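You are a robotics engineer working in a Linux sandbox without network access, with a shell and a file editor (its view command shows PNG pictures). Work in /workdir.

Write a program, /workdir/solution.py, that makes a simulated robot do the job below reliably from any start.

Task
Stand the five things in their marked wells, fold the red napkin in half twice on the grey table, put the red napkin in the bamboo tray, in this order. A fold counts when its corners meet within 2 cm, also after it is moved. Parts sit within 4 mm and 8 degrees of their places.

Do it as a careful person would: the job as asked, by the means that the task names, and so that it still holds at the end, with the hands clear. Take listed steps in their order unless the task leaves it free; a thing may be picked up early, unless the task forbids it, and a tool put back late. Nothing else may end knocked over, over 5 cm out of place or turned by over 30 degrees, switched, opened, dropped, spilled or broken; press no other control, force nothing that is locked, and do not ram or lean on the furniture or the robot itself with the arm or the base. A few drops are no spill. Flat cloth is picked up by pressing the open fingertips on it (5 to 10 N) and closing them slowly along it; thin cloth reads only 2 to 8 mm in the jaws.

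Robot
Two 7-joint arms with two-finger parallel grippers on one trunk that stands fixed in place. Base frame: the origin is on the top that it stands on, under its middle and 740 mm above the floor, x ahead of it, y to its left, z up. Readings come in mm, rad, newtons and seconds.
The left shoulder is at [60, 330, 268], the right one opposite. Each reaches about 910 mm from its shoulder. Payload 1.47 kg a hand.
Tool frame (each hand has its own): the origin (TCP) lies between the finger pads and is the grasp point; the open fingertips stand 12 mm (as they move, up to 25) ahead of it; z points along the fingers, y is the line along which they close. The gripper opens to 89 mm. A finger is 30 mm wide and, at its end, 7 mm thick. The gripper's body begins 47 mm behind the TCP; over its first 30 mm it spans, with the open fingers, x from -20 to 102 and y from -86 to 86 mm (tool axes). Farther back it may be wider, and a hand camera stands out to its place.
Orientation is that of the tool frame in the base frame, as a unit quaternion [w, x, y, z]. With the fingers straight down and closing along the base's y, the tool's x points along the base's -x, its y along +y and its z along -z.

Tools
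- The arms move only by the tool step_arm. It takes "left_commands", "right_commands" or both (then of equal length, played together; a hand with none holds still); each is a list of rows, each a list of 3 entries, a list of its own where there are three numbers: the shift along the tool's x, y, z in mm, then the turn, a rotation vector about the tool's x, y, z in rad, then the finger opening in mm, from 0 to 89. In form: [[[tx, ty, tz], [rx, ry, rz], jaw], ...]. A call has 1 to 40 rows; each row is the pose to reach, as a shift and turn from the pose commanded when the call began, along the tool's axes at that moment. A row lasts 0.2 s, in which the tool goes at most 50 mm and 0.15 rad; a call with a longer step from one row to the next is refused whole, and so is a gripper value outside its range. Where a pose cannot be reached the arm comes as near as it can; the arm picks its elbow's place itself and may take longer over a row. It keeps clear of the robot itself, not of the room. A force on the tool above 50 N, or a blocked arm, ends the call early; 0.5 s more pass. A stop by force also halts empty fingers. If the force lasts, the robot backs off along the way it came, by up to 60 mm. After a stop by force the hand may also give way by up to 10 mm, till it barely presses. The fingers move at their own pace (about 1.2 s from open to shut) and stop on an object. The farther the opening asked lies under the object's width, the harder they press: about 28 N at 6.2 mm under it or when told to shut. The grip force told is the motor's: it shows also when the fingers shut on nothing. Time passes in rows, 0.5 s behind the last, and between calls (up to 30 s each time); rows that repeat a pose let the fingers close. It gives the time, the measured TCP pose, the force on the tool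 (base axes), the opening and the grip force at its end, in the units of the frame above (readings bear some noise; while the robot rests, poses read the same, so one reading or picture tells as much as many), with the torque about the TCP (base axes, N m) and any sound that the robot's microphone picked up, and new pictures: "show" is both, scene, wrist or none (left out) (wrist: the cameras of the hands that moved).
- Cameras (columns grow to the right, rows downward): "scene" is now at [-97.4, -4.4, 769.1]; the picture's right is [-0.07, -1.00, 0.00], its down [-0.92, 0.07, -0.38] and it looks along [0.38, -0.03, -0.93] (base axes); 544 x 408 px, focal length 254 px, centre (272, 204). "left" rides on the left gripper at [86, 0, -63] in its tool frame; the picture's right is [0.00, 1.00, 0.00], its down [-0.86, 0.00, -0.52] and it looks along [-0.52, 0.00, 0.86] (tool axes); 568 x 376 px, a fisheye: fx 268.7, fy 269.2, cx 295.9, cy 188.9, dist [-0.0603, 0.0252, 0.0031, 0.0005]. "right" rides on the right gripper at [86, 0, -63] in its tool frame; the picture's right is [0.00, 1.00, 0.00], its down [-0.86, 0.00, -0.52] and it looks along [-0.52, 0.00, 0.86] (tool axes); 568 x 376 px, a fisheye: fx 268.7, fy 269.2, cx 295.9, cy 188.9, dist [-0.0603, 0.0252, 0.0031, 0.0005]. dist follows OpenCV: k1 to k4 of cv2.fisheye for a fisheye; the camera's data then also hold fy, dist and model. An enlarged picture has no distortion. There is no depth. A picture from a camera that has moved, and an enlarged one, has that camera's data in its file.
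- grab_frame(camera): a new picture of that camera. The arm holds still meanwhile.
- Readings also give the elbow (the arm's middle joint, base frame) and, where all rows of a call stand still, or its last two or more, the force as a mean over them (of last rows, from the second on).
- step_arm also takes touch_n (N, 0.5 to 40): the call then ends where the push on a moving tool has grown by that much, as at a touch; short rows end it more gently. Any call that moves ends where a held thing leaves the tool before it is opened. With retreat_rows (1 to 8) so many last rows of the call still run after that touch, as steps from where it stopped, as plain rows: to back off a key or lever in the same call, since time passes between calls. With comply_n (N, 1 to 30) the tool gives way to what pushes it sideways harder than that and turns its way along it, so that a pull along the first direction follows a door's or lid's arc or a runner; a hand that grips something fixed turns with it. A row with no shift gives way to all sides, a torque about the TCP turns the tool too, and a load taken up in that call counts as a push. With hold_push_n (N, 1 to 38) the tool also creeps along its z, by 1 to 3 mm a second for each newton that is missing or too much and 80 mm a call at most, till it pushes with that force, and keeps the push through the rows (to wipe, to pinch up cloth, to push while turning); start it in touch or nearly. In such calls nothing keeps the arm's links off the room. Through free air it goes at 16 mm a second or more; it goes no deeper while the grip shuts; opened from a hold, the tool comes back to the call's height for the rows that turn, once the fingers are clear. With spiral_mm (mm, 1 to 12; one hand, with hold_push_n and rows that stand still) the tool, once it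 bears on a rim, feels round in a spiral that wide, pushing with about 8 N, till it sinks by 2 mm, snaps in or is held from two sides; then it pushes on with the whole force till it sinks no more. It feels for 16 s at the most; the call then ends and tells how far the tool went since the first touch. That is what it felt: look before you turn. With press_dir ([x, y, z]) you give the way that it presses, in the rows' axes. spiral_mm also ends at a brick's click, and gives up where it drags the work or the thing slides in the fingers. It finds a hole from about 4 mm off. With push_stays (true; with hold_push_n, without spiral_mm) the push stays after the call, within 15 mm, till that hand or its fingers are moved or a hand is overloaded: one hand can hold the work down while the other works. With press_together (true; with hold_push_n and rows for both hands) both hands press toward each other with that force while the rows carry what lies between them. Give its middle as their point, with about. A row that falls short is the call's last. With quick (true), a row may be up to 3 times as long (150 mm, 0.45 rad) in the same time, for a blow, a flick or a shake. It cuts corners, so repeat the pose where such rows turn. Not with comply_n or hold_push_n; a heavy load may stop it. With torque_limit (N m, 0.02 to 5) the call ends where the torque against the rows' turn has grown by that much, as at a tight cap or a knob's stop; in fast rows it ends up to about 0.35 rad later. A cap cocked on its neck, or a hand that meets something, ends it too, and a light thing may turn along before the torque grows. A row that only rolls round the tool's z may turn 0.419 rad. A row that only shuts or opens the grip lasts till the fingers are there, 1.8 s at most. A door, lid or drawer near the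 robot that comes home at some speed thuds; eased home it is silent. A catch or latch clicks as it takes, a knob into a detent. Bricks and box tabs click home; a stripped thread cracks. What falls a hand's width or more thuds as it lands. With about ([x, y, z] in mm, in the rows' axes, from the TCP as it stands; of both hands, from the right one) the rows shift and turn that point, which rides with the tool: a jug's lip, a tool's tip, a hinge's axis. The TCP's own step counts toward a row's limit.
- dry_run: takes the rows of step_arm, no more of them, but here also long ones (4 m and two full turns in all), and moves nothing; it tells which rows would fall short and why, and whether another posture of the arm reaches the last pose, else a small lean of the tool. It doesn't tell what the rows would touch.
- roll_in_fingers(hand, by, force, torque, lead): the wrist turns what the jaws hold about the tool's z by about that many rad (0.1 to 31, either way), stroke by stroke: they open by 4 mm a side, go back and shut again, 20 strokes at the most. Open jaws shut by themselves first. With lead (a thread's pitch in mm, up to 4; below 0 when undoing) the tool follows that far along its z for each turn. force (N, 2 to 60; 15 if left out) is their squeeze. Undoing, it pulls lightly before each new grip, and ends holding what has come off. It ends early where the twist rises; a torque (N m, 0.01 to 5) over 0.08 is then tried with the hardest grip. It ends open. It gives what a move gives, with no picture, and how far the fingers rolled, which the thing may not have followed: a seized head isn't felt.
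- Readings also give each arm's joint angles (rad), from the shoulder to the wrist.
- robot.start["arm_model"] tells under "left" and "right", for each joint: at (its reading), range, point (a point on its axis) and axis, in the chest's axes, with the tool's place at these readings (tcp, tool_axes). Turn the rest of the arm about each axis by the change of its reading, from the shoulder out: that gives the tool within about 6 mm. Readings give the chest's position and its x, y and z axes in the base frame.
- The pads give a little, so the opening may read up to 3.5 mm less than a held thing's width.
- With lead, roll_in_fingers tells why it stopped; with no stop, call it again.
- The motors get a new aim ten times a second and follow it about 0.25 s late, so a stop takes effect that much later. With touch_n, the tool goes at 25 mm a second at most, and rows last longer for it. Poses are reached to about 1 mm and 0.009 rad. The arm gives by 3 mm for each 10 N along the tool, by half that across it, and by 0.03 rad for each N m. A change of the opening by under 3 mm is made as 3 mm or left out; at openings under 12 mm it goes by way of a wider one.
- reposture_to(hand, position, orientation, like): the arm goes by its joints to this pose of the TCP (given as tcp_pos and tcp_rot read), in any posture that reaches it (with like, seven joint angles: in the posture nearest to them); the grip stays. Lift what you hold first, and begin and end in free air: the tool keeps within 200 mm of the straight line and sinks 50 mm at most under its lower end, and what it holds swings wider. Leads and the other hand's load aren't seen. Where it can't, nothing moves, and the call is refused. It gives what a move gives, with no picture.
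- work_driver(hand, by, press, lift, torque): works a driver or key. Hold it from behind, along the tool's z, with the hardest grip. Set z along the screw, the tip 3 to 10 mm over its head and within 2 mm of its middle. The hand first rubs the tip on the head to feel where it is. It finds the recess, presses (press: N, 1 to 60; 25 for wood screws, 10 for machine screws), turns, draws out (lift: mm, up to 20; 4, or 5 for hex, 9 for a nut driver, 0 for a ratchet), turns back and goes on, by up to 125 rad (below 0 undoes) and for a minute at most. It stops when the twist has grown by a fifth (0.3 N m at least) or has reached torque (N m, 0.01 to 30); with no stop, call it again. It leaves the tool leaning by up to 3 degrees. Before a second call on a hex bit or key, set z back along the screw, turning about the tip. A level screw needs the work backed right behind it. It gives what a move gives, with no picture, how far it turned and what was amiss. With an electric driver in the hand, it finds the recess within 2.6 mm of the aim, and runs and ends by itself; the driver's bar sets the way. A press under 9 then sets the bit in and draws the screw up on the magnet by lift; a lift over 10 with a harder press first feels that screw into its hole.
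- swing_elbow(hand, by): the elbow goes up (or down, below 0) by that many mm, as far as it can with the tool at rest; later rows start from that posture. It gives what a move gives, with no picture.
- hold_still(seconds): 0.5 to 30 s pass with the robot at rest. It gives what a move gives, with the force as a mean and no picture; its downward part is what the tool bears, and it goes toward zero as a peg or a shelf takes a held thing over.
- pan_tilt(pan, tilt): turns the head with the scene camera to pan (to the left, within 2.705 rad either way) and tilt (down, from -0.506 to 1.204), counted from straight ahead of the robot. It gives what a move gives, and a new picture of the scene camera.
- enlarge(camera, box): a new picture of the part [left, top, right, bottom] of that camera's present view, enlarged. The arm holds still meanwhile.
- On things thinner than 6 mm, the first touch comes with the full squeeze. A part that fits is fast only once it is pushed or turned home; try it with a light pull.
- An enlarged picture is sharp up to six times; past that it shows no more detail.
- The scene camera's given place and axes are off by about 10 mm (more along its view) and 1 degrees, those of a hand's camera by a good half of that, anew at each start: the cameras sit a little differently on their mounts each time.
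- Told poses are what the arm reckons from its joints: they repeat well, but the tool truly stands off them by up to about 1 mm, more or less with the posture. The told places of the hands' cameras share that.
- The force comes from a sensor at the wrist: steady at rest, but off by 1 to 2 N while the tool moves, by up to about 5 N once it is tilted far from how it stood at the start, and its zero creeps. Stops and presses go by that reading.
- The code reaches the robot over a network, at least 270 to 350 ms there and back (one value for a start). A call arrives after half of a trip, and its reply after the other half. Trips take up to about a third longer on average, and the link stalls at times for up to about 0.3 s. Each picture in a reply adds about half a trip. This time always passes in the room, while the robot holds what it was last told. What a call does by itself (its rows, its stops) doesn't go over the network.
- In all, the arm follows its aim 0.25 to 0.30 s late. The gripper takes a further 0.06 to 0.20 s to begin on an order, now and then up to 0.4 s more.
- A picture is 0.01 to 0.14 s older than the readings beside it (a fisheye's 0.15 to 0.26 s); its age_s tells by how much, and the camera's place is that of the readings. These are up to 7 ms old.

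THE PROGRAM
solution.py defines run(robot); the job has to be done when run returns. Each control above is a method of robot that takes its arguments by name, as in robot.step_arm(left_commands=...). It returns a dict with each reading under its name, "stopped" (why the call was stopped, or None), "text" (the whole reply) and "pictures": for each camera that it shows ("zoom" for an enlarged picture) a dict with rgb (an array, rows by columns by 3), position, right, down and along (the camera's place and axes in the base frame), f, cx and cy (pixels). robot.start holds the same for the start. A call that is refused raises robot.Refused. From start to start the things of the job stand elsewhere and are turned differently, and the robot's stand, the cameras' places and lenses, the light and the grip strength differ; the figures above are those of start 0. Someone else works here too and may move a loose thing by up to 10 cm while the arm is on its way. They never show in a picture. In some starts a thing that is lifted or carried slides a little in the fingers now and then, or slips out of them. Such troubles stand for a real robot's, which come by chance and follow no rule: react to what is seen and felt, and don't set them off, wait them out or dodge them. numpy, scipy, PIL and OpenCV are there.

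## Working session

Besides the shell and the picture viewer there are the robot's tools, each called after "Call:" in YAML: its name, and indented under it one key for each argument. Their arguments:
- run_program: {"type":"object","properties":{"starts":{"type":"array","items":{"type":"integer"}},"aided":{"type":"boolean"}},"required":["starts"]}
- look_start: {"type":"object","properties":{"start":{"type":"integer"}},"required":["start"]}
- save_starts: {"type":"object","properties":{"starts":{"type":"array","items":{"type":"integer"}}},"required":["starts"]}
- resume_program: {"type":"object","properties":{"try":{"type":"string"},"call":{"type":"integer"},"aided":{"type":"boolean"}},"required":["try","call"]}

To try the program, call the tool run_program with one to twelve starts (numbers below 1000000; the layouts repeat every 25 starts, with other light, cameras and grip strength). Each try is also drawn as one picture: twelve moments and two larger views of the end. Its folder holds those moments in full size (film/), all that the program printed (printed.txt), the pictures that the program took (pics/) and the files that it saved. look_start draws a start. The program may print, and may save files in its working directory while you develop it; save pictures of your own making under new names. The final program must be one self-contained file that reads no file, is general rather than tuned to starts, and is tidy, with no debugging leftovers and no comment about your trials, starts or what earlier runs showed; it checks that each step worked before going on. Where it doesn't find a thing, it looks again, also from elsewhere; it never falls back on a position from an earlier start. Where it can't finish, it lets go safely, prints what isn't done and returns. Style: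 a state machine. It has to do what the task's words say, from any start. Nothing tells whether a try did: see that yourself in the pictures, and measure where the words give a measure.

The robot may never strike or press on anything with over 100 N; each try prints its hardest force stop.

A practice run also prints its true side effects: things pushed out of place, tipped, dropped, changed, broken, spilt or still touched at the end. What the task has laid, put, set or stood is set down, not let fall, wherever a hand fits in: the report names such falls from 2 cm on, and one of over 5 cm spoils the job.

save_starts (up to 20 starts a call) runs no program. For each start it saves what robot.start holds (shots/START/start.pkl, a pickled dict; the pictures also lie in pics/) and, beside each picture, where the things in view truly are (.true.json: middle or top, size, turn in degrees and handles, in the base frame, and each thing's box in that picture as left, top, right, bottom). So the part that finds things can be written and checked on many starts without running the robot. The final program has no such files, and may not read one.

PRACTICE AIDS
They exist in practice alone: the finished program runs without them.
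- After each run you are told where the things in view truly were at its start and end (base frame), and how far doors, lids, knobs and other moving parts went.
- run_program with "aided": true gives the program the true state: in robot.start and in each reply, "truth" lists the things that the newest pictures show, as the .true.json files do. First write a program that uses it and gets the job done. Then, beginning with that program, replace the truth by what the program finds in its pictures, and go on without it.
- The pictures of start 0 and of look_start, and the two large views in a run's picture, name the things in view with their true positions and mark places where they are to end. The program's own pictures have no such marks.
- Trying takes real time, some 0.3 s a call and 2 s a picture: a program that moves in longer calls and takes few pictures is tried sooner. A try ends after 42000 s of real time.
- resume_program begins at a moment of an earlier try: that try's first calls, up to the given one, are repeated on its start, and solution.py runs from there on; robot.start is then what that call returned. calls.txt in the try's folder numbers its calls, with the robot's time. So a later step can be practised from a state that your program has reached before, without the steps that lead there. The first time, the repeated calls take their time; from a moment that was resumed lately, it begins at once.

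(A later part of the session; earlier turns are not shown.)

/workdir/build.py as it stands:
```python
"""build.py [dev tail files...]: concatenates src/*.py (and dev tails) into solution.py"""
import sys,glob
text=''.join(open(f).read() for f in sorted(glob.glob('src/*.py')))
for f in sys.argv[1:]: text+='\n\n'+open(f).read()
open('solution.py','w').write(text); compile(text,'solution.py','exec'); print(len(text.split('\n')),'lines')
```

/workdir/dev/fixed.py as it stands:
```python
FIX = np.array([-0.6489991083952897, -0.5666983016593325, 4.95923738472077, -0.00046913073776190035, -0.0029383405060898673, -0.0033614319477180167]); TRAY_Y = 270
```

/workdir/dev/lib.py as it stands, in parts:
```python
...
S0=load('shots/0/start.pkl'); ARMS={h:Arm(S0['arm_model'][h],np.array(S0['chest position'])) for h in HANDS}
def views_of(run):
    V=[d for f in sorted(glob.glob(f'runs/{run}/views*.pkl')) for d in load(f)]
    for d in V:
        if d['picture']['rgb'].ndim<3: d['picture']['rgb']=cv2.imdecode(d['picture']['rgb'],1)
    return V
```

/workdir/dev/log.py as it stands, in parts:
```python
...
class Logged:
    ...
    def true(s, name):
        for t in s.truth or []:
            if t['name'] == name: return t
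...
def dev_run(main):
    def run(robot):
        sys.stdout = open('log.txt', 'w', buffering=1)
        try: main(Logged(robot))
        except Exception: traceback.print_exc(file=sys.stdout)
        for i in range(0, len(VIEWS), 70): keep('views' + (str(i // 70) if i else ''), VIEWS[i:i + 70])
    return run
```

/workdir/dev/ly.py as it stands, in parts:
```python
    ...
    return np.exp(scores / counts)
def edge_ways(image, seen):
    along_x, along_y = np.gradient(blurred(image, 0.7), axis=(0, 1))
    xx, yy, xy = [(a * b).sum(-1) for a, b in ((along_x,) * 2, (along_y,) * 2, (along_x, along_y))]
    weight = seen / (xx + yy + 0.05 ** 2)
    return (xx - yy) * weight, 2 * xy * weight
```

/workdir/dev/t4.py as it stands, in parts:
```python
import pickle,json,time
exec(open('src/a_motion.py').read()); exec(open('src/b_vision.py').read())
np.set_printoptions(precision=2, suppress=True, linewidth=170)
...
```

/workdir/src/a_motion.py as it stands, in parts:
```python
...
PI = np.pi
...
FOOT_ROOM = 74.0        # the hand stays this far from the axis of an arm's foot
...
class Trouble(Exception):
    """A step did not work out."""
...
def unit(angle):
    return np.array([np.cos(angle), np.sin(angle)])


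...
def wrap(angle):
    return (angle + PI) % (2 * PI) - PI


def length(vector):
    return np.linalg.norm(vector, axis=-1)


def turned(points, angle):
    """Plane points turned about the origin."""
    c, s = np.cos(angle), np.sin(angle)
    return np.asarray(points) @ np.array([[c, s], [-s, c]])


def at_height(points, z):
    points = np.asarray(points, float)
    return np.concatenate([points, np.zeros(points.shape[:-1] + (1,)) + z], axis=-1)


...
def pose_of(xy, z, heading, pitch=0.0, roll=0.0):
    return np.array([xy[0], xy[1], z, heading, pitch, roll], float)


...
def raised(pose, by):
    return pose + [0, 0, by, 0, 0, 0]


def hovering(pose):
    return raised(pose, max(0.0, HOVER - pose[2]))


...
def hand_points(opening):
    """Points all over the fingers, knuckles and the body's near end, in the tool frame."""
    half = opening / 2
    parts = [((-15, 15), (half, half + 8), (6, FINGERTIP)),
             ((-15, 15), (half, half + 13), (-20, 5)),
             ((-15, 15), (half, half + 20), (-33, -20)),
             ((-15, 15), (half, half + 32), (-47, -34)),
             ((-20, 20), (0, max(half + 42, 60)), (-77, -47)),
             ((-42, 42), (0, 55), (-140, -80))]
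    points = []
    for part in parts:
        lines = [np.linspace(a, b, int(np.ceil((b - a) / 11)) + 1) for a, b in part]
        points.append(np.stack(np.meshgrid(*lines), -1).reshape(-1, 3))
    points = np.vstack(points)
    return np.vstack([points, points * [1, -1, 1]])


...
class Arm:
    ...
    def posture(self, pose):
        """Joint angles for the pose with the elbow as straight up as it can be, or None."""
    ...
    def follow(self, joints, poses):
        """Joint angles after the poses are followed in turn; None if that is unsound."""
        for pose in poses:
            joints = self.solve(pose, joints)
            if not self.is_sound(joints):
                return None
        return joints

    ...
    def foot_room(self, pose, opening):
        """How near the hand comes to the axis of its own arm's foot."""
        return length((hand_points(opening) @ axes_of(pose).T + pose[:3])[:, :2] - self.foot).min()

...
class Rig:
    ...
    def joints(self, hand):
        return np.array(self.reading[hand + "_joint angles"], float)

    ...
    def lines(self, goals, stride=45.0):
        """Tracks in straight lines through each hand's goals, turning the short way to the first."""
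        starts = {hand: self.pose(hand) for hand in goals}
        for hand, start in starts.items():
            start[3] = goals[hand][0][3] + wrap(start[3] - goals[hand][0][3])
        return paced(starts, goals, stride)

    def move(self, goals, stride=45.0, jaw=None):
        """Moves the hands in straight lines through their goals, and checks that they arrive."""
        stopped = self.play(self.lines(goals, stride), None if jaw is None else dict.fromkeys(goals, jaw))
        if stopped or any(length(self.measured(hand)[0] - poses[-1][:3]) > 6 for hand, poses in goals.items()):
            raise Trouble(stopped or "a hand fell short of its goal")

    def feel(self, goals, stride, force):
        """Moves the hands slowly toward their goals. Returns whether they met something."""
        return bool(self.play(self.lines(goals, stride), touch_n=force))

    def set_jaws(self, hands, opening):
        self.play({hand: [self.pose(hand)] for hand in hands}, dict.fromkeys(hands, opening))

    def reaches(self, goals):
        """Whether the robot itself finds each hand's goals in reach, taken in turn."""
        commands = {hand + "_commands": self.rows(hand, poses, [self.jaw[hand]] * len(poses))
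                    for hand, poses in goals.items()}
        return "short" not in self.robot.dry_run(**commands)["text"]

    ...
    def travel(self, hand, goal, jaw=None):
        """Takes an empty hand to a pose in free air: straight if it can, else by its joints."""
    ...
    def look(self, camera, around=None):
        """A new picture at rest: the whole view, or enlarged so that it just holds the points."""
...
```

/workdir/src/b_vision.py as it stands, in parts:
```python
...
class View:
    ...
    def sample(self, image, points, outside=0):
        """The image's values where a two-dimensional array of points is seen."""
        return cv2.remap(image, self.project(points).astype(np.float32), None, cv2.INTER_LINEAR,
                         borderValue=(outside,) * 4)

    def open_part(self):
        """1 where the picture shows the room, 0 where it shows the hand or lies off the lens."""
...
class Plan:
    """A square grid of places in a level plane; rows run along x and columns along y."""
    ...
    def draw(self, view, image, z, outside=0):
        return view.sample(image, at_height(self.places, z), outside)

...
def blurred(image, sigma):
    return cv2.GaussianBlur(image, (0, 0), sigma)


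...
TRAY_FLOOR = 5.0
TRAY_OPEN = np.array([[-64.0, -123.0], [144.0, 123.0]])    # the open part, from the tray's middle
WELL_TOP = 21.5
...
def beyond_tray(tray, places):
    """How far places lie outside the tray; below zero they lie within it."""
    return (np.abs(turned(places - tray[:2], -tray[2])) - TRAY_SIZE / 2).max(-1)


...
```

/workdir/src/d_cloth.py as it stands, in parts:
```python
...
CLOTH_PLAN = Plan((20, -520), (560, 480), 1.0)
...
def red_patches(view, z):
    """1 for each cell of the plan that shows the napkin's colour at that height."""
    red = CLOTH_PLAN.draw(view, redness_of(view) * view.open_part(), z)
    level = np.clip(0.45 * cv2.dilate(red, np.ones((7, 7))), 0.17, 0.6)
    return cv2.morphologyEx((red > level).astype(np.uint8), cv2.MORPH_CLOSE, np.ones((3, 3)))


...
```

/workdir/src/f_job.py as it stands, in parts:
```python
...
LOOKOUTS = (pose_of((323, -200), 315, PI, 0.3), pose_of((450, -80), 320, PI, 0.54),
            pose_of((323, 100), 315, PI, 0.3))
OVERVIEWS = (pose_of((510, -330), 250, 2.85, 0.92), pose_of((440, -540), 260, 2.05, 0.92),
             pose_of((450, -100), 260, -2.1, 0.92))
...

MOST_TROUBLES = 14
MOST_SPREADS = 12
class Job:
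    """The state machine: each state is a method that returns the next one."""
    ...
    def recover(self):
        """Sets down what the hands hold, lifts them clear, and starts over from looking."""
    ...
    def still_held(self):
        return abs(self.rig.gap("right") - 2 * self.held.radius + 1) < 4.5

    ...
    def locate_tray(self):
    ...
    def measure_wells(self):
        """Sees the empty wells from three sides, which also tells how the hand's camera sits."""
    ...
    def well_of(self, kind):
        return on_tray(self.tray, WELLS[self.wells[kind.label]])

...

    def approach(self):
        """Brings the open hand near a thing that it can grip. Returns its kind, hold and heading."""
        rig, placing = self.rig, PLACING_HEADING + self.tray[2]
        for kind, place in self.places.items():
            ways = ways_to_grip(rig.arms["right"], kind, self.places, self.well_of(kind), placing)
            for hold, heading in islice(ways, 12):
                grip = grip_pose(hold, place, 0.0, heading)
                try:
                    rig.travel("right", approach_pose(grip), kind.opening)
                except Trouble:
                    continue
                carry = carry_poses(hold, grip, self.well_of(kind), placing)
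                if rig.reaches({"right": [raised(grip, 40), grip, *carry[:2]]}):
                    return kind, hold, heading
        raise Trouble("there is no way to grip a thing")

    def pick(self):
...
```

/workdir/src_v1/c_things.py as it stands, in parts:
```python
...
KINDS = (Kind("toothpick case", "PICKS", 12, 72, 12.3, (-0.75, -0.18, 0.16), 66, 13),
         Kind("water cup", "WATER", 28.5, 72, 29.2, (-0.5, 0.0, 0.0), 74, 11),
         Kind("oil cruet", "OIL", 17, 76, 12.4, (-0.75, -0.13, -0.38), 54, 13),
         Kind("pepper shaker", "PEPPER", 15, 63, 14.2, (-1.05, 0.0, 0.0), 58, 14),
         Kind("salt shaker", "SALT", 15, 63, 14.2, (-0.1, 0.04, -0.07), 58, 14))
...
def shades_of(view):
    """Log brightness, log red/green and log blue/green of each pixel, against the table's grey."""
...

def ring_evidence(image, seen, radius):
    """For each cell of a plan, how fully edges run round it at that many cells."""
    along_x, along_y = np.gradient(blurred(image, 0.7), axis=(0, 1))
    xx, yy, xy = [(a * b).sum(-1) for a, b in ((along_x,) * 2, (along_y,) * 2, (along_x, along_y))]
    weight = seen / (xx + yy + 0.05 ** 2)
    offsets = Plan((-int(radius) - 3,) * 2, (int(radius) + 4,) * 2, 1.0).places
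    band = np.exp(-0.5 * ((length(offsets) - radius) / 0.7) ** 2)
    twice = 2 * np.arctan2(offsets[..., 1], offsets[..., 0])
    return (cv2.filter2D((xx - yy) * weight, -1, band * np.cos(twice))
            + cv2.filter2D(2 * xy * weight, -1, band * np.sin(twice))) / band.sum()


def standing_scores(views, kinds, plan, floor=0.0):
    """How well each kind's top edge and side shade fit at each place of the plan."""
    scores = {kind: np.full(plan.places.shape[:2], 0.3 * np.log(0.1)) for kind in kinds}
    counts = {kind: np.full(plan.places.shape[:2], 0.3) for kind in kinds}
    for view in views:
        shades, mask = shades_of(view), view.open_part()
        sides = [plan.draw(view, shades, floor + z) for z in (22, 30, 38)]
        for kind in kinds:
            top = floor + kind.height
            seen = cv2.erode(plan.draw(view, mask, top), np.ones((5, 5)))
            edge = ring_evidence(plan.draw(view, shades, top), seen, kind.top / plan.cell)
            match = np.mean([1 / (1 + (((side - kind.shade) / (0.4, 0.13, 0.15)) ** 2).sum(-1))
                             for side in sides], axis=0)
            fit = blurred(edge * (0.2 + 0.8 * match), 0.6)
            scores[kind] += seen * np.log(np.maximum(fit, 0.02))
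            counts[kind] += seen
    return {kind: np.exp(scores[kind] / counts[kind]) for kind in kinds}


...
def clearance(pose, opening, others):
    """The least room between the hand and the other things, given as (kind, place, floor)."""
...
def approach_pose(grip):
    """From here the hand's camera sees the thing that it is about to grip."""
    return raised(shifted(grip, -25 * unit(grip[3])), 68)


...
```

```bash
cd /workdir && python3 - <<'EOF'
p='src/a_motion.py'; s=open(p).read()
s=s.replace('''             ((-42, 42), (0, 55), (-140, -80))]''','''             ((30, 102), (0, 22), (-85, -45)),
             ((-42, 42), (0, 55), (-140, -80))]''').replace("Points all over the fingers, knuckles and the body's near end, in the tool frame.","Points all over the fingers, knuckles, camera and the body's near end, in the tool frame.")
open(p,'w').write(s)

p='src/c_things.py'; s=open(p).read()
old=s[s.index('def ring_evidence'):s.index('def standing_scores')]
s=s.replace(old,'''def edge_ways(image, seen):
    """The cosine and the sine of twice each cell's slope angle, fading where there is no edge."""
    along_x, along_y = np.gradient(blurred(image, 0.7), axis=(0, 1))
    xx, yy, xy = [(a * b).sum(-1) for a, b in ((along_x,) * 2, (along_y,) * 2, (along_x, along_y))]
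    weight = seen / (xx + yy + 0.05 ** 2)
    return (xx - yy) * weight, 2 * xy * weight


def bell(offsets, sigma):
    return np.exp(-0.5 * (offsets / sigma) ** 2)


def mean_under(image, weights):
    return cv2.filter2D(image, -1, weights / np.abs(weights).sum())


def ring_evidence(image, seen, radius):
    """For each cell of a plan, how fully edges run round it at that many cells."""
    offsets = Plan((-int(radius) - 3,) * 2, (int(radius) + 4,) * 2, 1.0).places
    band = bell(length(offsets) - radius, 0.7)
    twice = unit(2 * np.arctan2(offsets[..., 1], offsets[..., 0]))
    return sum(cv2.filter2D(edges, -1, band * part) for edges, part in zip(edge_ways(image, seen), twice)) / band.sum()


''')
s+='''

# ---- a thing that has fallen over

FALLEN_PITCH = -0.35    # of the grip on it; a quarter turn upward from there stands it on its far end
LEAST_LYING_SCORE = 0.13


def find_fallen(views, kind, plan, free, turns, floor=0.0):
    """The score, place and turn at which the long edges, ends and shade of a lying thing fit best."""
    size = 2 * int(kind.height / 4 + 8)
    offsets = Plan((-size,) * 2, (size + 1,) * 2, plan.cell).places
    scores, counts = np.full((len(turns), *plan.places.shape[:2]), 0.3 * np.log(0.05)), 0.3
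    for view in views:
        shades = plan.draw(view, shades_of(view), floor + kind.radius)
        seen = cv2.erode(plan.draw(view, view.open_part(), floor + kind.radius), np.ones((5, 5)))
        straight, slanted = edge_ways(shades, seen)
        match = 1 / (1 + (((shades - kind.shade) / (0.6, 0.13, 0.15)) ** 2).sum(-1))
        for score, turn in zip(scores, turns):
            along, across = np.moveaxis(turned(offsets, -turn), -1, 0)
            edges = straight * np.cos(2 * turn) + slanted * np.sin(2 * turn)
            within, wide = np.abs(along) < 0.45 * kind.height, np.abs(across) < 0.7 * kind.radius
            one, other = [np.maximum(mean_under(-edges, within * bell(across - side * kind.radius, 2.5)), 0)
                          for side in (-1.05, 1.05)]
            ends = np.maximum(mean_under(edges, wide * bell(np.abs(along) - kind.height / 2 - 2, 3.5)), 0)
            fit = np.sqrt(one * other) * (0.3 + 2 * ends) * (0.2 + 0.8 * mean_under(match, 1.0 * within * wide))
            score += seen * np.log(np.maximum(fit, 0.02))
        counts += seen
    scores = np.exp(scores / counts) * free
    turn, row, column = np.unravel_index(scores.argmax(), scores.shape)
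    return scores.max(), plan.places[row, column], turns[turn]


def end_marks(view, kind, place, floor, heading):
    """The contrast on the end of a lying thing that points toward heading. Its foot is plain."""
    spots = Plan((-0.6, -0.6), (0.61, 0.61), 0.05).places
    across, up = np.moveaxis(spots * kind.top, -1, 0)
    face = at_height(place + kind.height / 2 * unit(heading) + across[..., None] * unit(heading + PI / 2),
                     floor + kind.radius + up[..., None])
    return np.std(view.sample(np.log(view.rgb.mean(-1) + 10), face)[length(spots) < 0.6])


def fallen_grip(kind, place, floor, heading):
    """The hand's pose that grips a lying thing near the end that points toward heading."""
    return pose_of(place + (kind.grip - 5 - kind.height / 2) * unit(heading),
                   floor + max(30.0, kind.radius + 10), heading, FALLEN_PITCH)


def stood_up(kind, place, heading):
    """The pose in which that grip has the thing standing at the place."""
    short = max(30.0 - kind.radius, 10.0)
    return pose_of(place - short * unit(heading), kind.grip - 5, heading, FALLEN_PITCH + PI / 2)
'''
open(p,'w').write(s)

p='src/f_job.py'; s=open(p).read()
s=s.replace('''    def approach(self):''','''    def floor_at(self, place):
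        if beyond_tray(self.tray, place) > 0:
            return 0.0
        return TRAY_FLOOR if turned(place - self.tray[:2], -self.tray[2])[0] > TRAY_OPEN[0, 0] else WELL_TOP

    def obstacles(self):
        """The things that stand on the table or in their wells, as (kind, place, floor)."""
        return ([(kind, place, 0.0) for kind, place in self.places.items()]
                + [(kind, self.well_of(kind), TRAY_FLOOR) for kind in KINDS if kind not in self.waiting])

    def has_room(self, kind, pose):
        """Whether the right hand can come down to the pose, open for the kind."""
        arm = self.rig.arms["right"]
        return (clearance(pose, kind.opening, self.obstacles()) > 4 and arm.foot_room(pose, kind.opening) > FOOT_ROOM
                and all(arm.posture(stop) is not None for stop in (pose, hovering(pose))))

    def free_spots(self, kind):
        """Places on the bare table, each with the headings of a hand, the roomiest first."""
        cloth = CLOTH_PLAN.places[red_patches(self.views[0], 10.0) > 0]
        rated = []
        for spot in Plan((280, -380), (441, -219), 40.0).places.reshape(-1, 2):
            room = min([length(cloth - spot).min(initial=200) - 30]
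                       + [length(place - spot) - other.radius - 40 for other, place, _ in self.obstacles()])
            for heading in np.arange(12) * PI / 6:
                rated.append((min(room, clearance(stood_up(kind, spot, heading), 89, self.obstacles())), spot, heading))
        return [(spot, heading) for _, spot, heading in sorted(rated, key=lambda entry: -entry[0])]

    def stand_up(self):
        """Looks at the fallen thing's ends, grips it by its top and stands it on a free spot.
        If only its foot can be reached, it is laid down the other way round."""
        rig, kind, (place, turn) = self.rig, self.waiting[0], self.fallen
        floor, ends = self.floor_at(place), []
        for heading in (turn, turn + PI):
            if self.has_room(kind, fallen_grip(kind, place, floor, heading)):
                above = raised(fallen_grip(kind, place, floor, heading), 85)
                rig.travel("right", hovering(above), kind.opening)
                rig.move({"right": [above]})
                view = rig.look("right")
                score, place, heading = find_fallen([view, *self.views[-3:]], kind, Plan(place - 70, place + 71, 2.0),
                                                    1.0, heading + np.radians(np.arange(-15, 16, 5)), floor)
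                ends.append((end_marks(view, kind, place, floor, heading), heading))
                print('   end', kind.label, round(score, 2), place, ends[-1])
                rig.move({"right": [hovering(above)]})
        if not ends:
            raise Trouble(f"there is no way to grip the fallen {kind.name}")
        marks, heading = max(ends)
        grip = fallen_grip(kind, place, floor, heading)
        rig.travel("right", hovering(grip), kind.opening)
        for spot, heading in self.free_spots(kind):
            if len(ends) == 2 or marks > LEAST_MARKS:
                goal = then = stood_up(kind, spot, heading)
            else:
                goal, then = [fallen_grip(kind, spot, 0.0, way) for way in (heading, heading + PI)]
            goal[3] = grip[3] + wrap(goal[3] - grip[3])
            way = [hovering(grip), hovering(goal), raised(goal, 16)]
            if self.has_room(kind, goal) and self.has_room(kind, then) and rig.arms["right"].follow(
                    rig.joints("right"), rig.lines({"right": way})["right"]) is not None and rig.reaches({"right": way}):
                break
        else:
            raise Trouble(f"there is no room to stand the {kind.name}")
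        rig.move({"right": [raised(grip, 25)]}, 25)
        rig.feel({"right": [grip]}, 4, 4)
        rig.set_jaws(["right"], 2 * kind.radius - 8)
        self.held, self.grip = kind, rig.pose("right")
        if not self.still_held():
            raise Trouble(f"the {kind.name} is not in the fingers")
        rig.move({"right": way}, 30)
        rig.feel({"right": [raised(goal, -14)]}, 3, 3)
        rig.set_jaws(["right"], kind.opening)
        self.held = None
        rig.move({"right": [approach_pose(rig.pose("right")), hovering(approach_pose(goal))]}, 25)
        return self.survey_things

    def approach(self):''')
s=s.replace("MOST_TROUBLES = 14","LEAST_MARKS = 0.12\nMOST_TROUBLES = 14")
open(p,'w').write(s)
EOF
cat > dev/x.py <<'EOF'
import os
def main(robot):
    job = Job(robot); rig = job.rig; s = int(os.getcwd().split('start')[-1])
    job.locate_tray(); job.measure_wells()
    def six(tag):
        rig.tag = tag; out = []; T = {}
        for pose in (*OVERVIEWS, *LOOKOUTS):
            rig.travel('right', pose, 89); out.append(rig.look('right'))
            for k in KINDS:
                if robot.true(k.name): T[k] = robot.true(k.name)
        print(tag, {k.label: (t['centre'], t['tilt']) for k, t in T.items()})
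        return out, T
    job.views, T = six('before')
    for kind in (KINDS[s % 5], KINDS[(s + 2) % 5]):
        try:
            job.places = {kind: None, **{k: None for k in T if T[k]['tilt'] < 20}}
            job.places = {k: np.array(T[k]['centre'][:2]) for k in job.places}
            job.pick(); g = job.grip
            if job.held.name != kind.name: print('other', job.held.name); kind = [k for k in KINDS if k.name == job.held.name][0]
            tilt = g + [0, 0, 32, 0, -0.85, 0]
            rig.move({'right': [raised(g, 50), tilt]}, 25); rig.set_jaws(['right'], 89); job.held = None
            rig.move({'right': [hovering(tilt)]})
            job.views, T = six('fallen')
            plan = Plan((40, -560), (540, 420), 2.0)
            score, place, turn = find_fallen(job.views[2:], kind, plan, 1.0, np.radians(np.arange(0, 180, 12)))
            print('FALLEN', kind.label, round(score, 2), place, turn, T[kind])
            if T[kind]['tilt'] < 45 or length(place - T[kind]['centre'][:2]) > 25: continue
            job.waiting = [kind] + [k for k in KINDS if k is not kind]; job.fallen = place, turn
            job.places = {k: np.array(t['centre'][:2]) for k, t in T.items() if k is not kind}
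            job.stand_up()
            rig.tag = 'after'; rig.travel('right', LOOKOUTS[0], 89); rig.look('right'); T[kind] = robot.true(kind.name); print('AFTER', T[kind])
        except Trouble as t:
            print('Trouble', t); job.held = None; job.recover()
run = dev_run(main)
EOF
python3 build.py dev/log.py dev/fixed.py dev/trace.py dev/x.py && python3 -c "
exec(open('dev/lib.py').read())
V=[view(d) for d in views_of('041_start3') if d['tag']=='lost']
r=find_fallen(V[2:],KINDS[3],Plan((40,-560),(540,420),2.0),1.0,np.radians(np.arange(0,180,12))); print(r, end_marks(V[0],KINDS[3],r[1],0,r[2]))
class F: start=S0
j=Job(F()); j.tray=np.array([300.,270,0]); j.views=V; j.places={KINDS[4]:np.array([280.,-250])}; t=time.time(); sp=j.free_spots(KINDS[3]); print(sp[:4],time.time()-t, sum(j.has_room(KINDS[3],stood_up(KINDS[3],*x)) for x in sp[:40]), [j.has_room(KINDS[3],fallen_grip(KINDS[3],r[1],0,r[2]+a)) for a in (0,PI)])
"
```

```text
1967 lines
(np.float64(0.330564767187029), array([ 370., -174.]), np.float64(0.6283185307179586)) 0.20794992
[(array([ 440., -380.]), np.float64(1.5707963267948966)), (array([ 440., -380.]), np.float64(2.0943951023931953)), (array([ 440., -380.]), np.float64(2.6179938779914944)), (array([ 440., -380.]), np.float64(3.141592653589793))] 0.11817193031311035 40 [True, np.False_]
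```

```bash
cd /workdir && python3 - <<'EOF'
p='src/f_job.py'; s=open(p).read()
s=s.replace('''                rated.append((min(room, clearance(stood_up(kind, spot, heading), 89, self.obstacles())), spot, heading))''','''                hand = clearance(stood_up(kind, spot, heading), 89, self.obstacles())
                rated.append((min(room, hand, 45) - 0.05 * length(spot - (360, -300)), spot, heading))''')
open(p,'w').write(s)
EOF
python3 build.py dev/log.py dev/fixed.py dev/trace.py dev/x.py
```

```text
1968 lines
```

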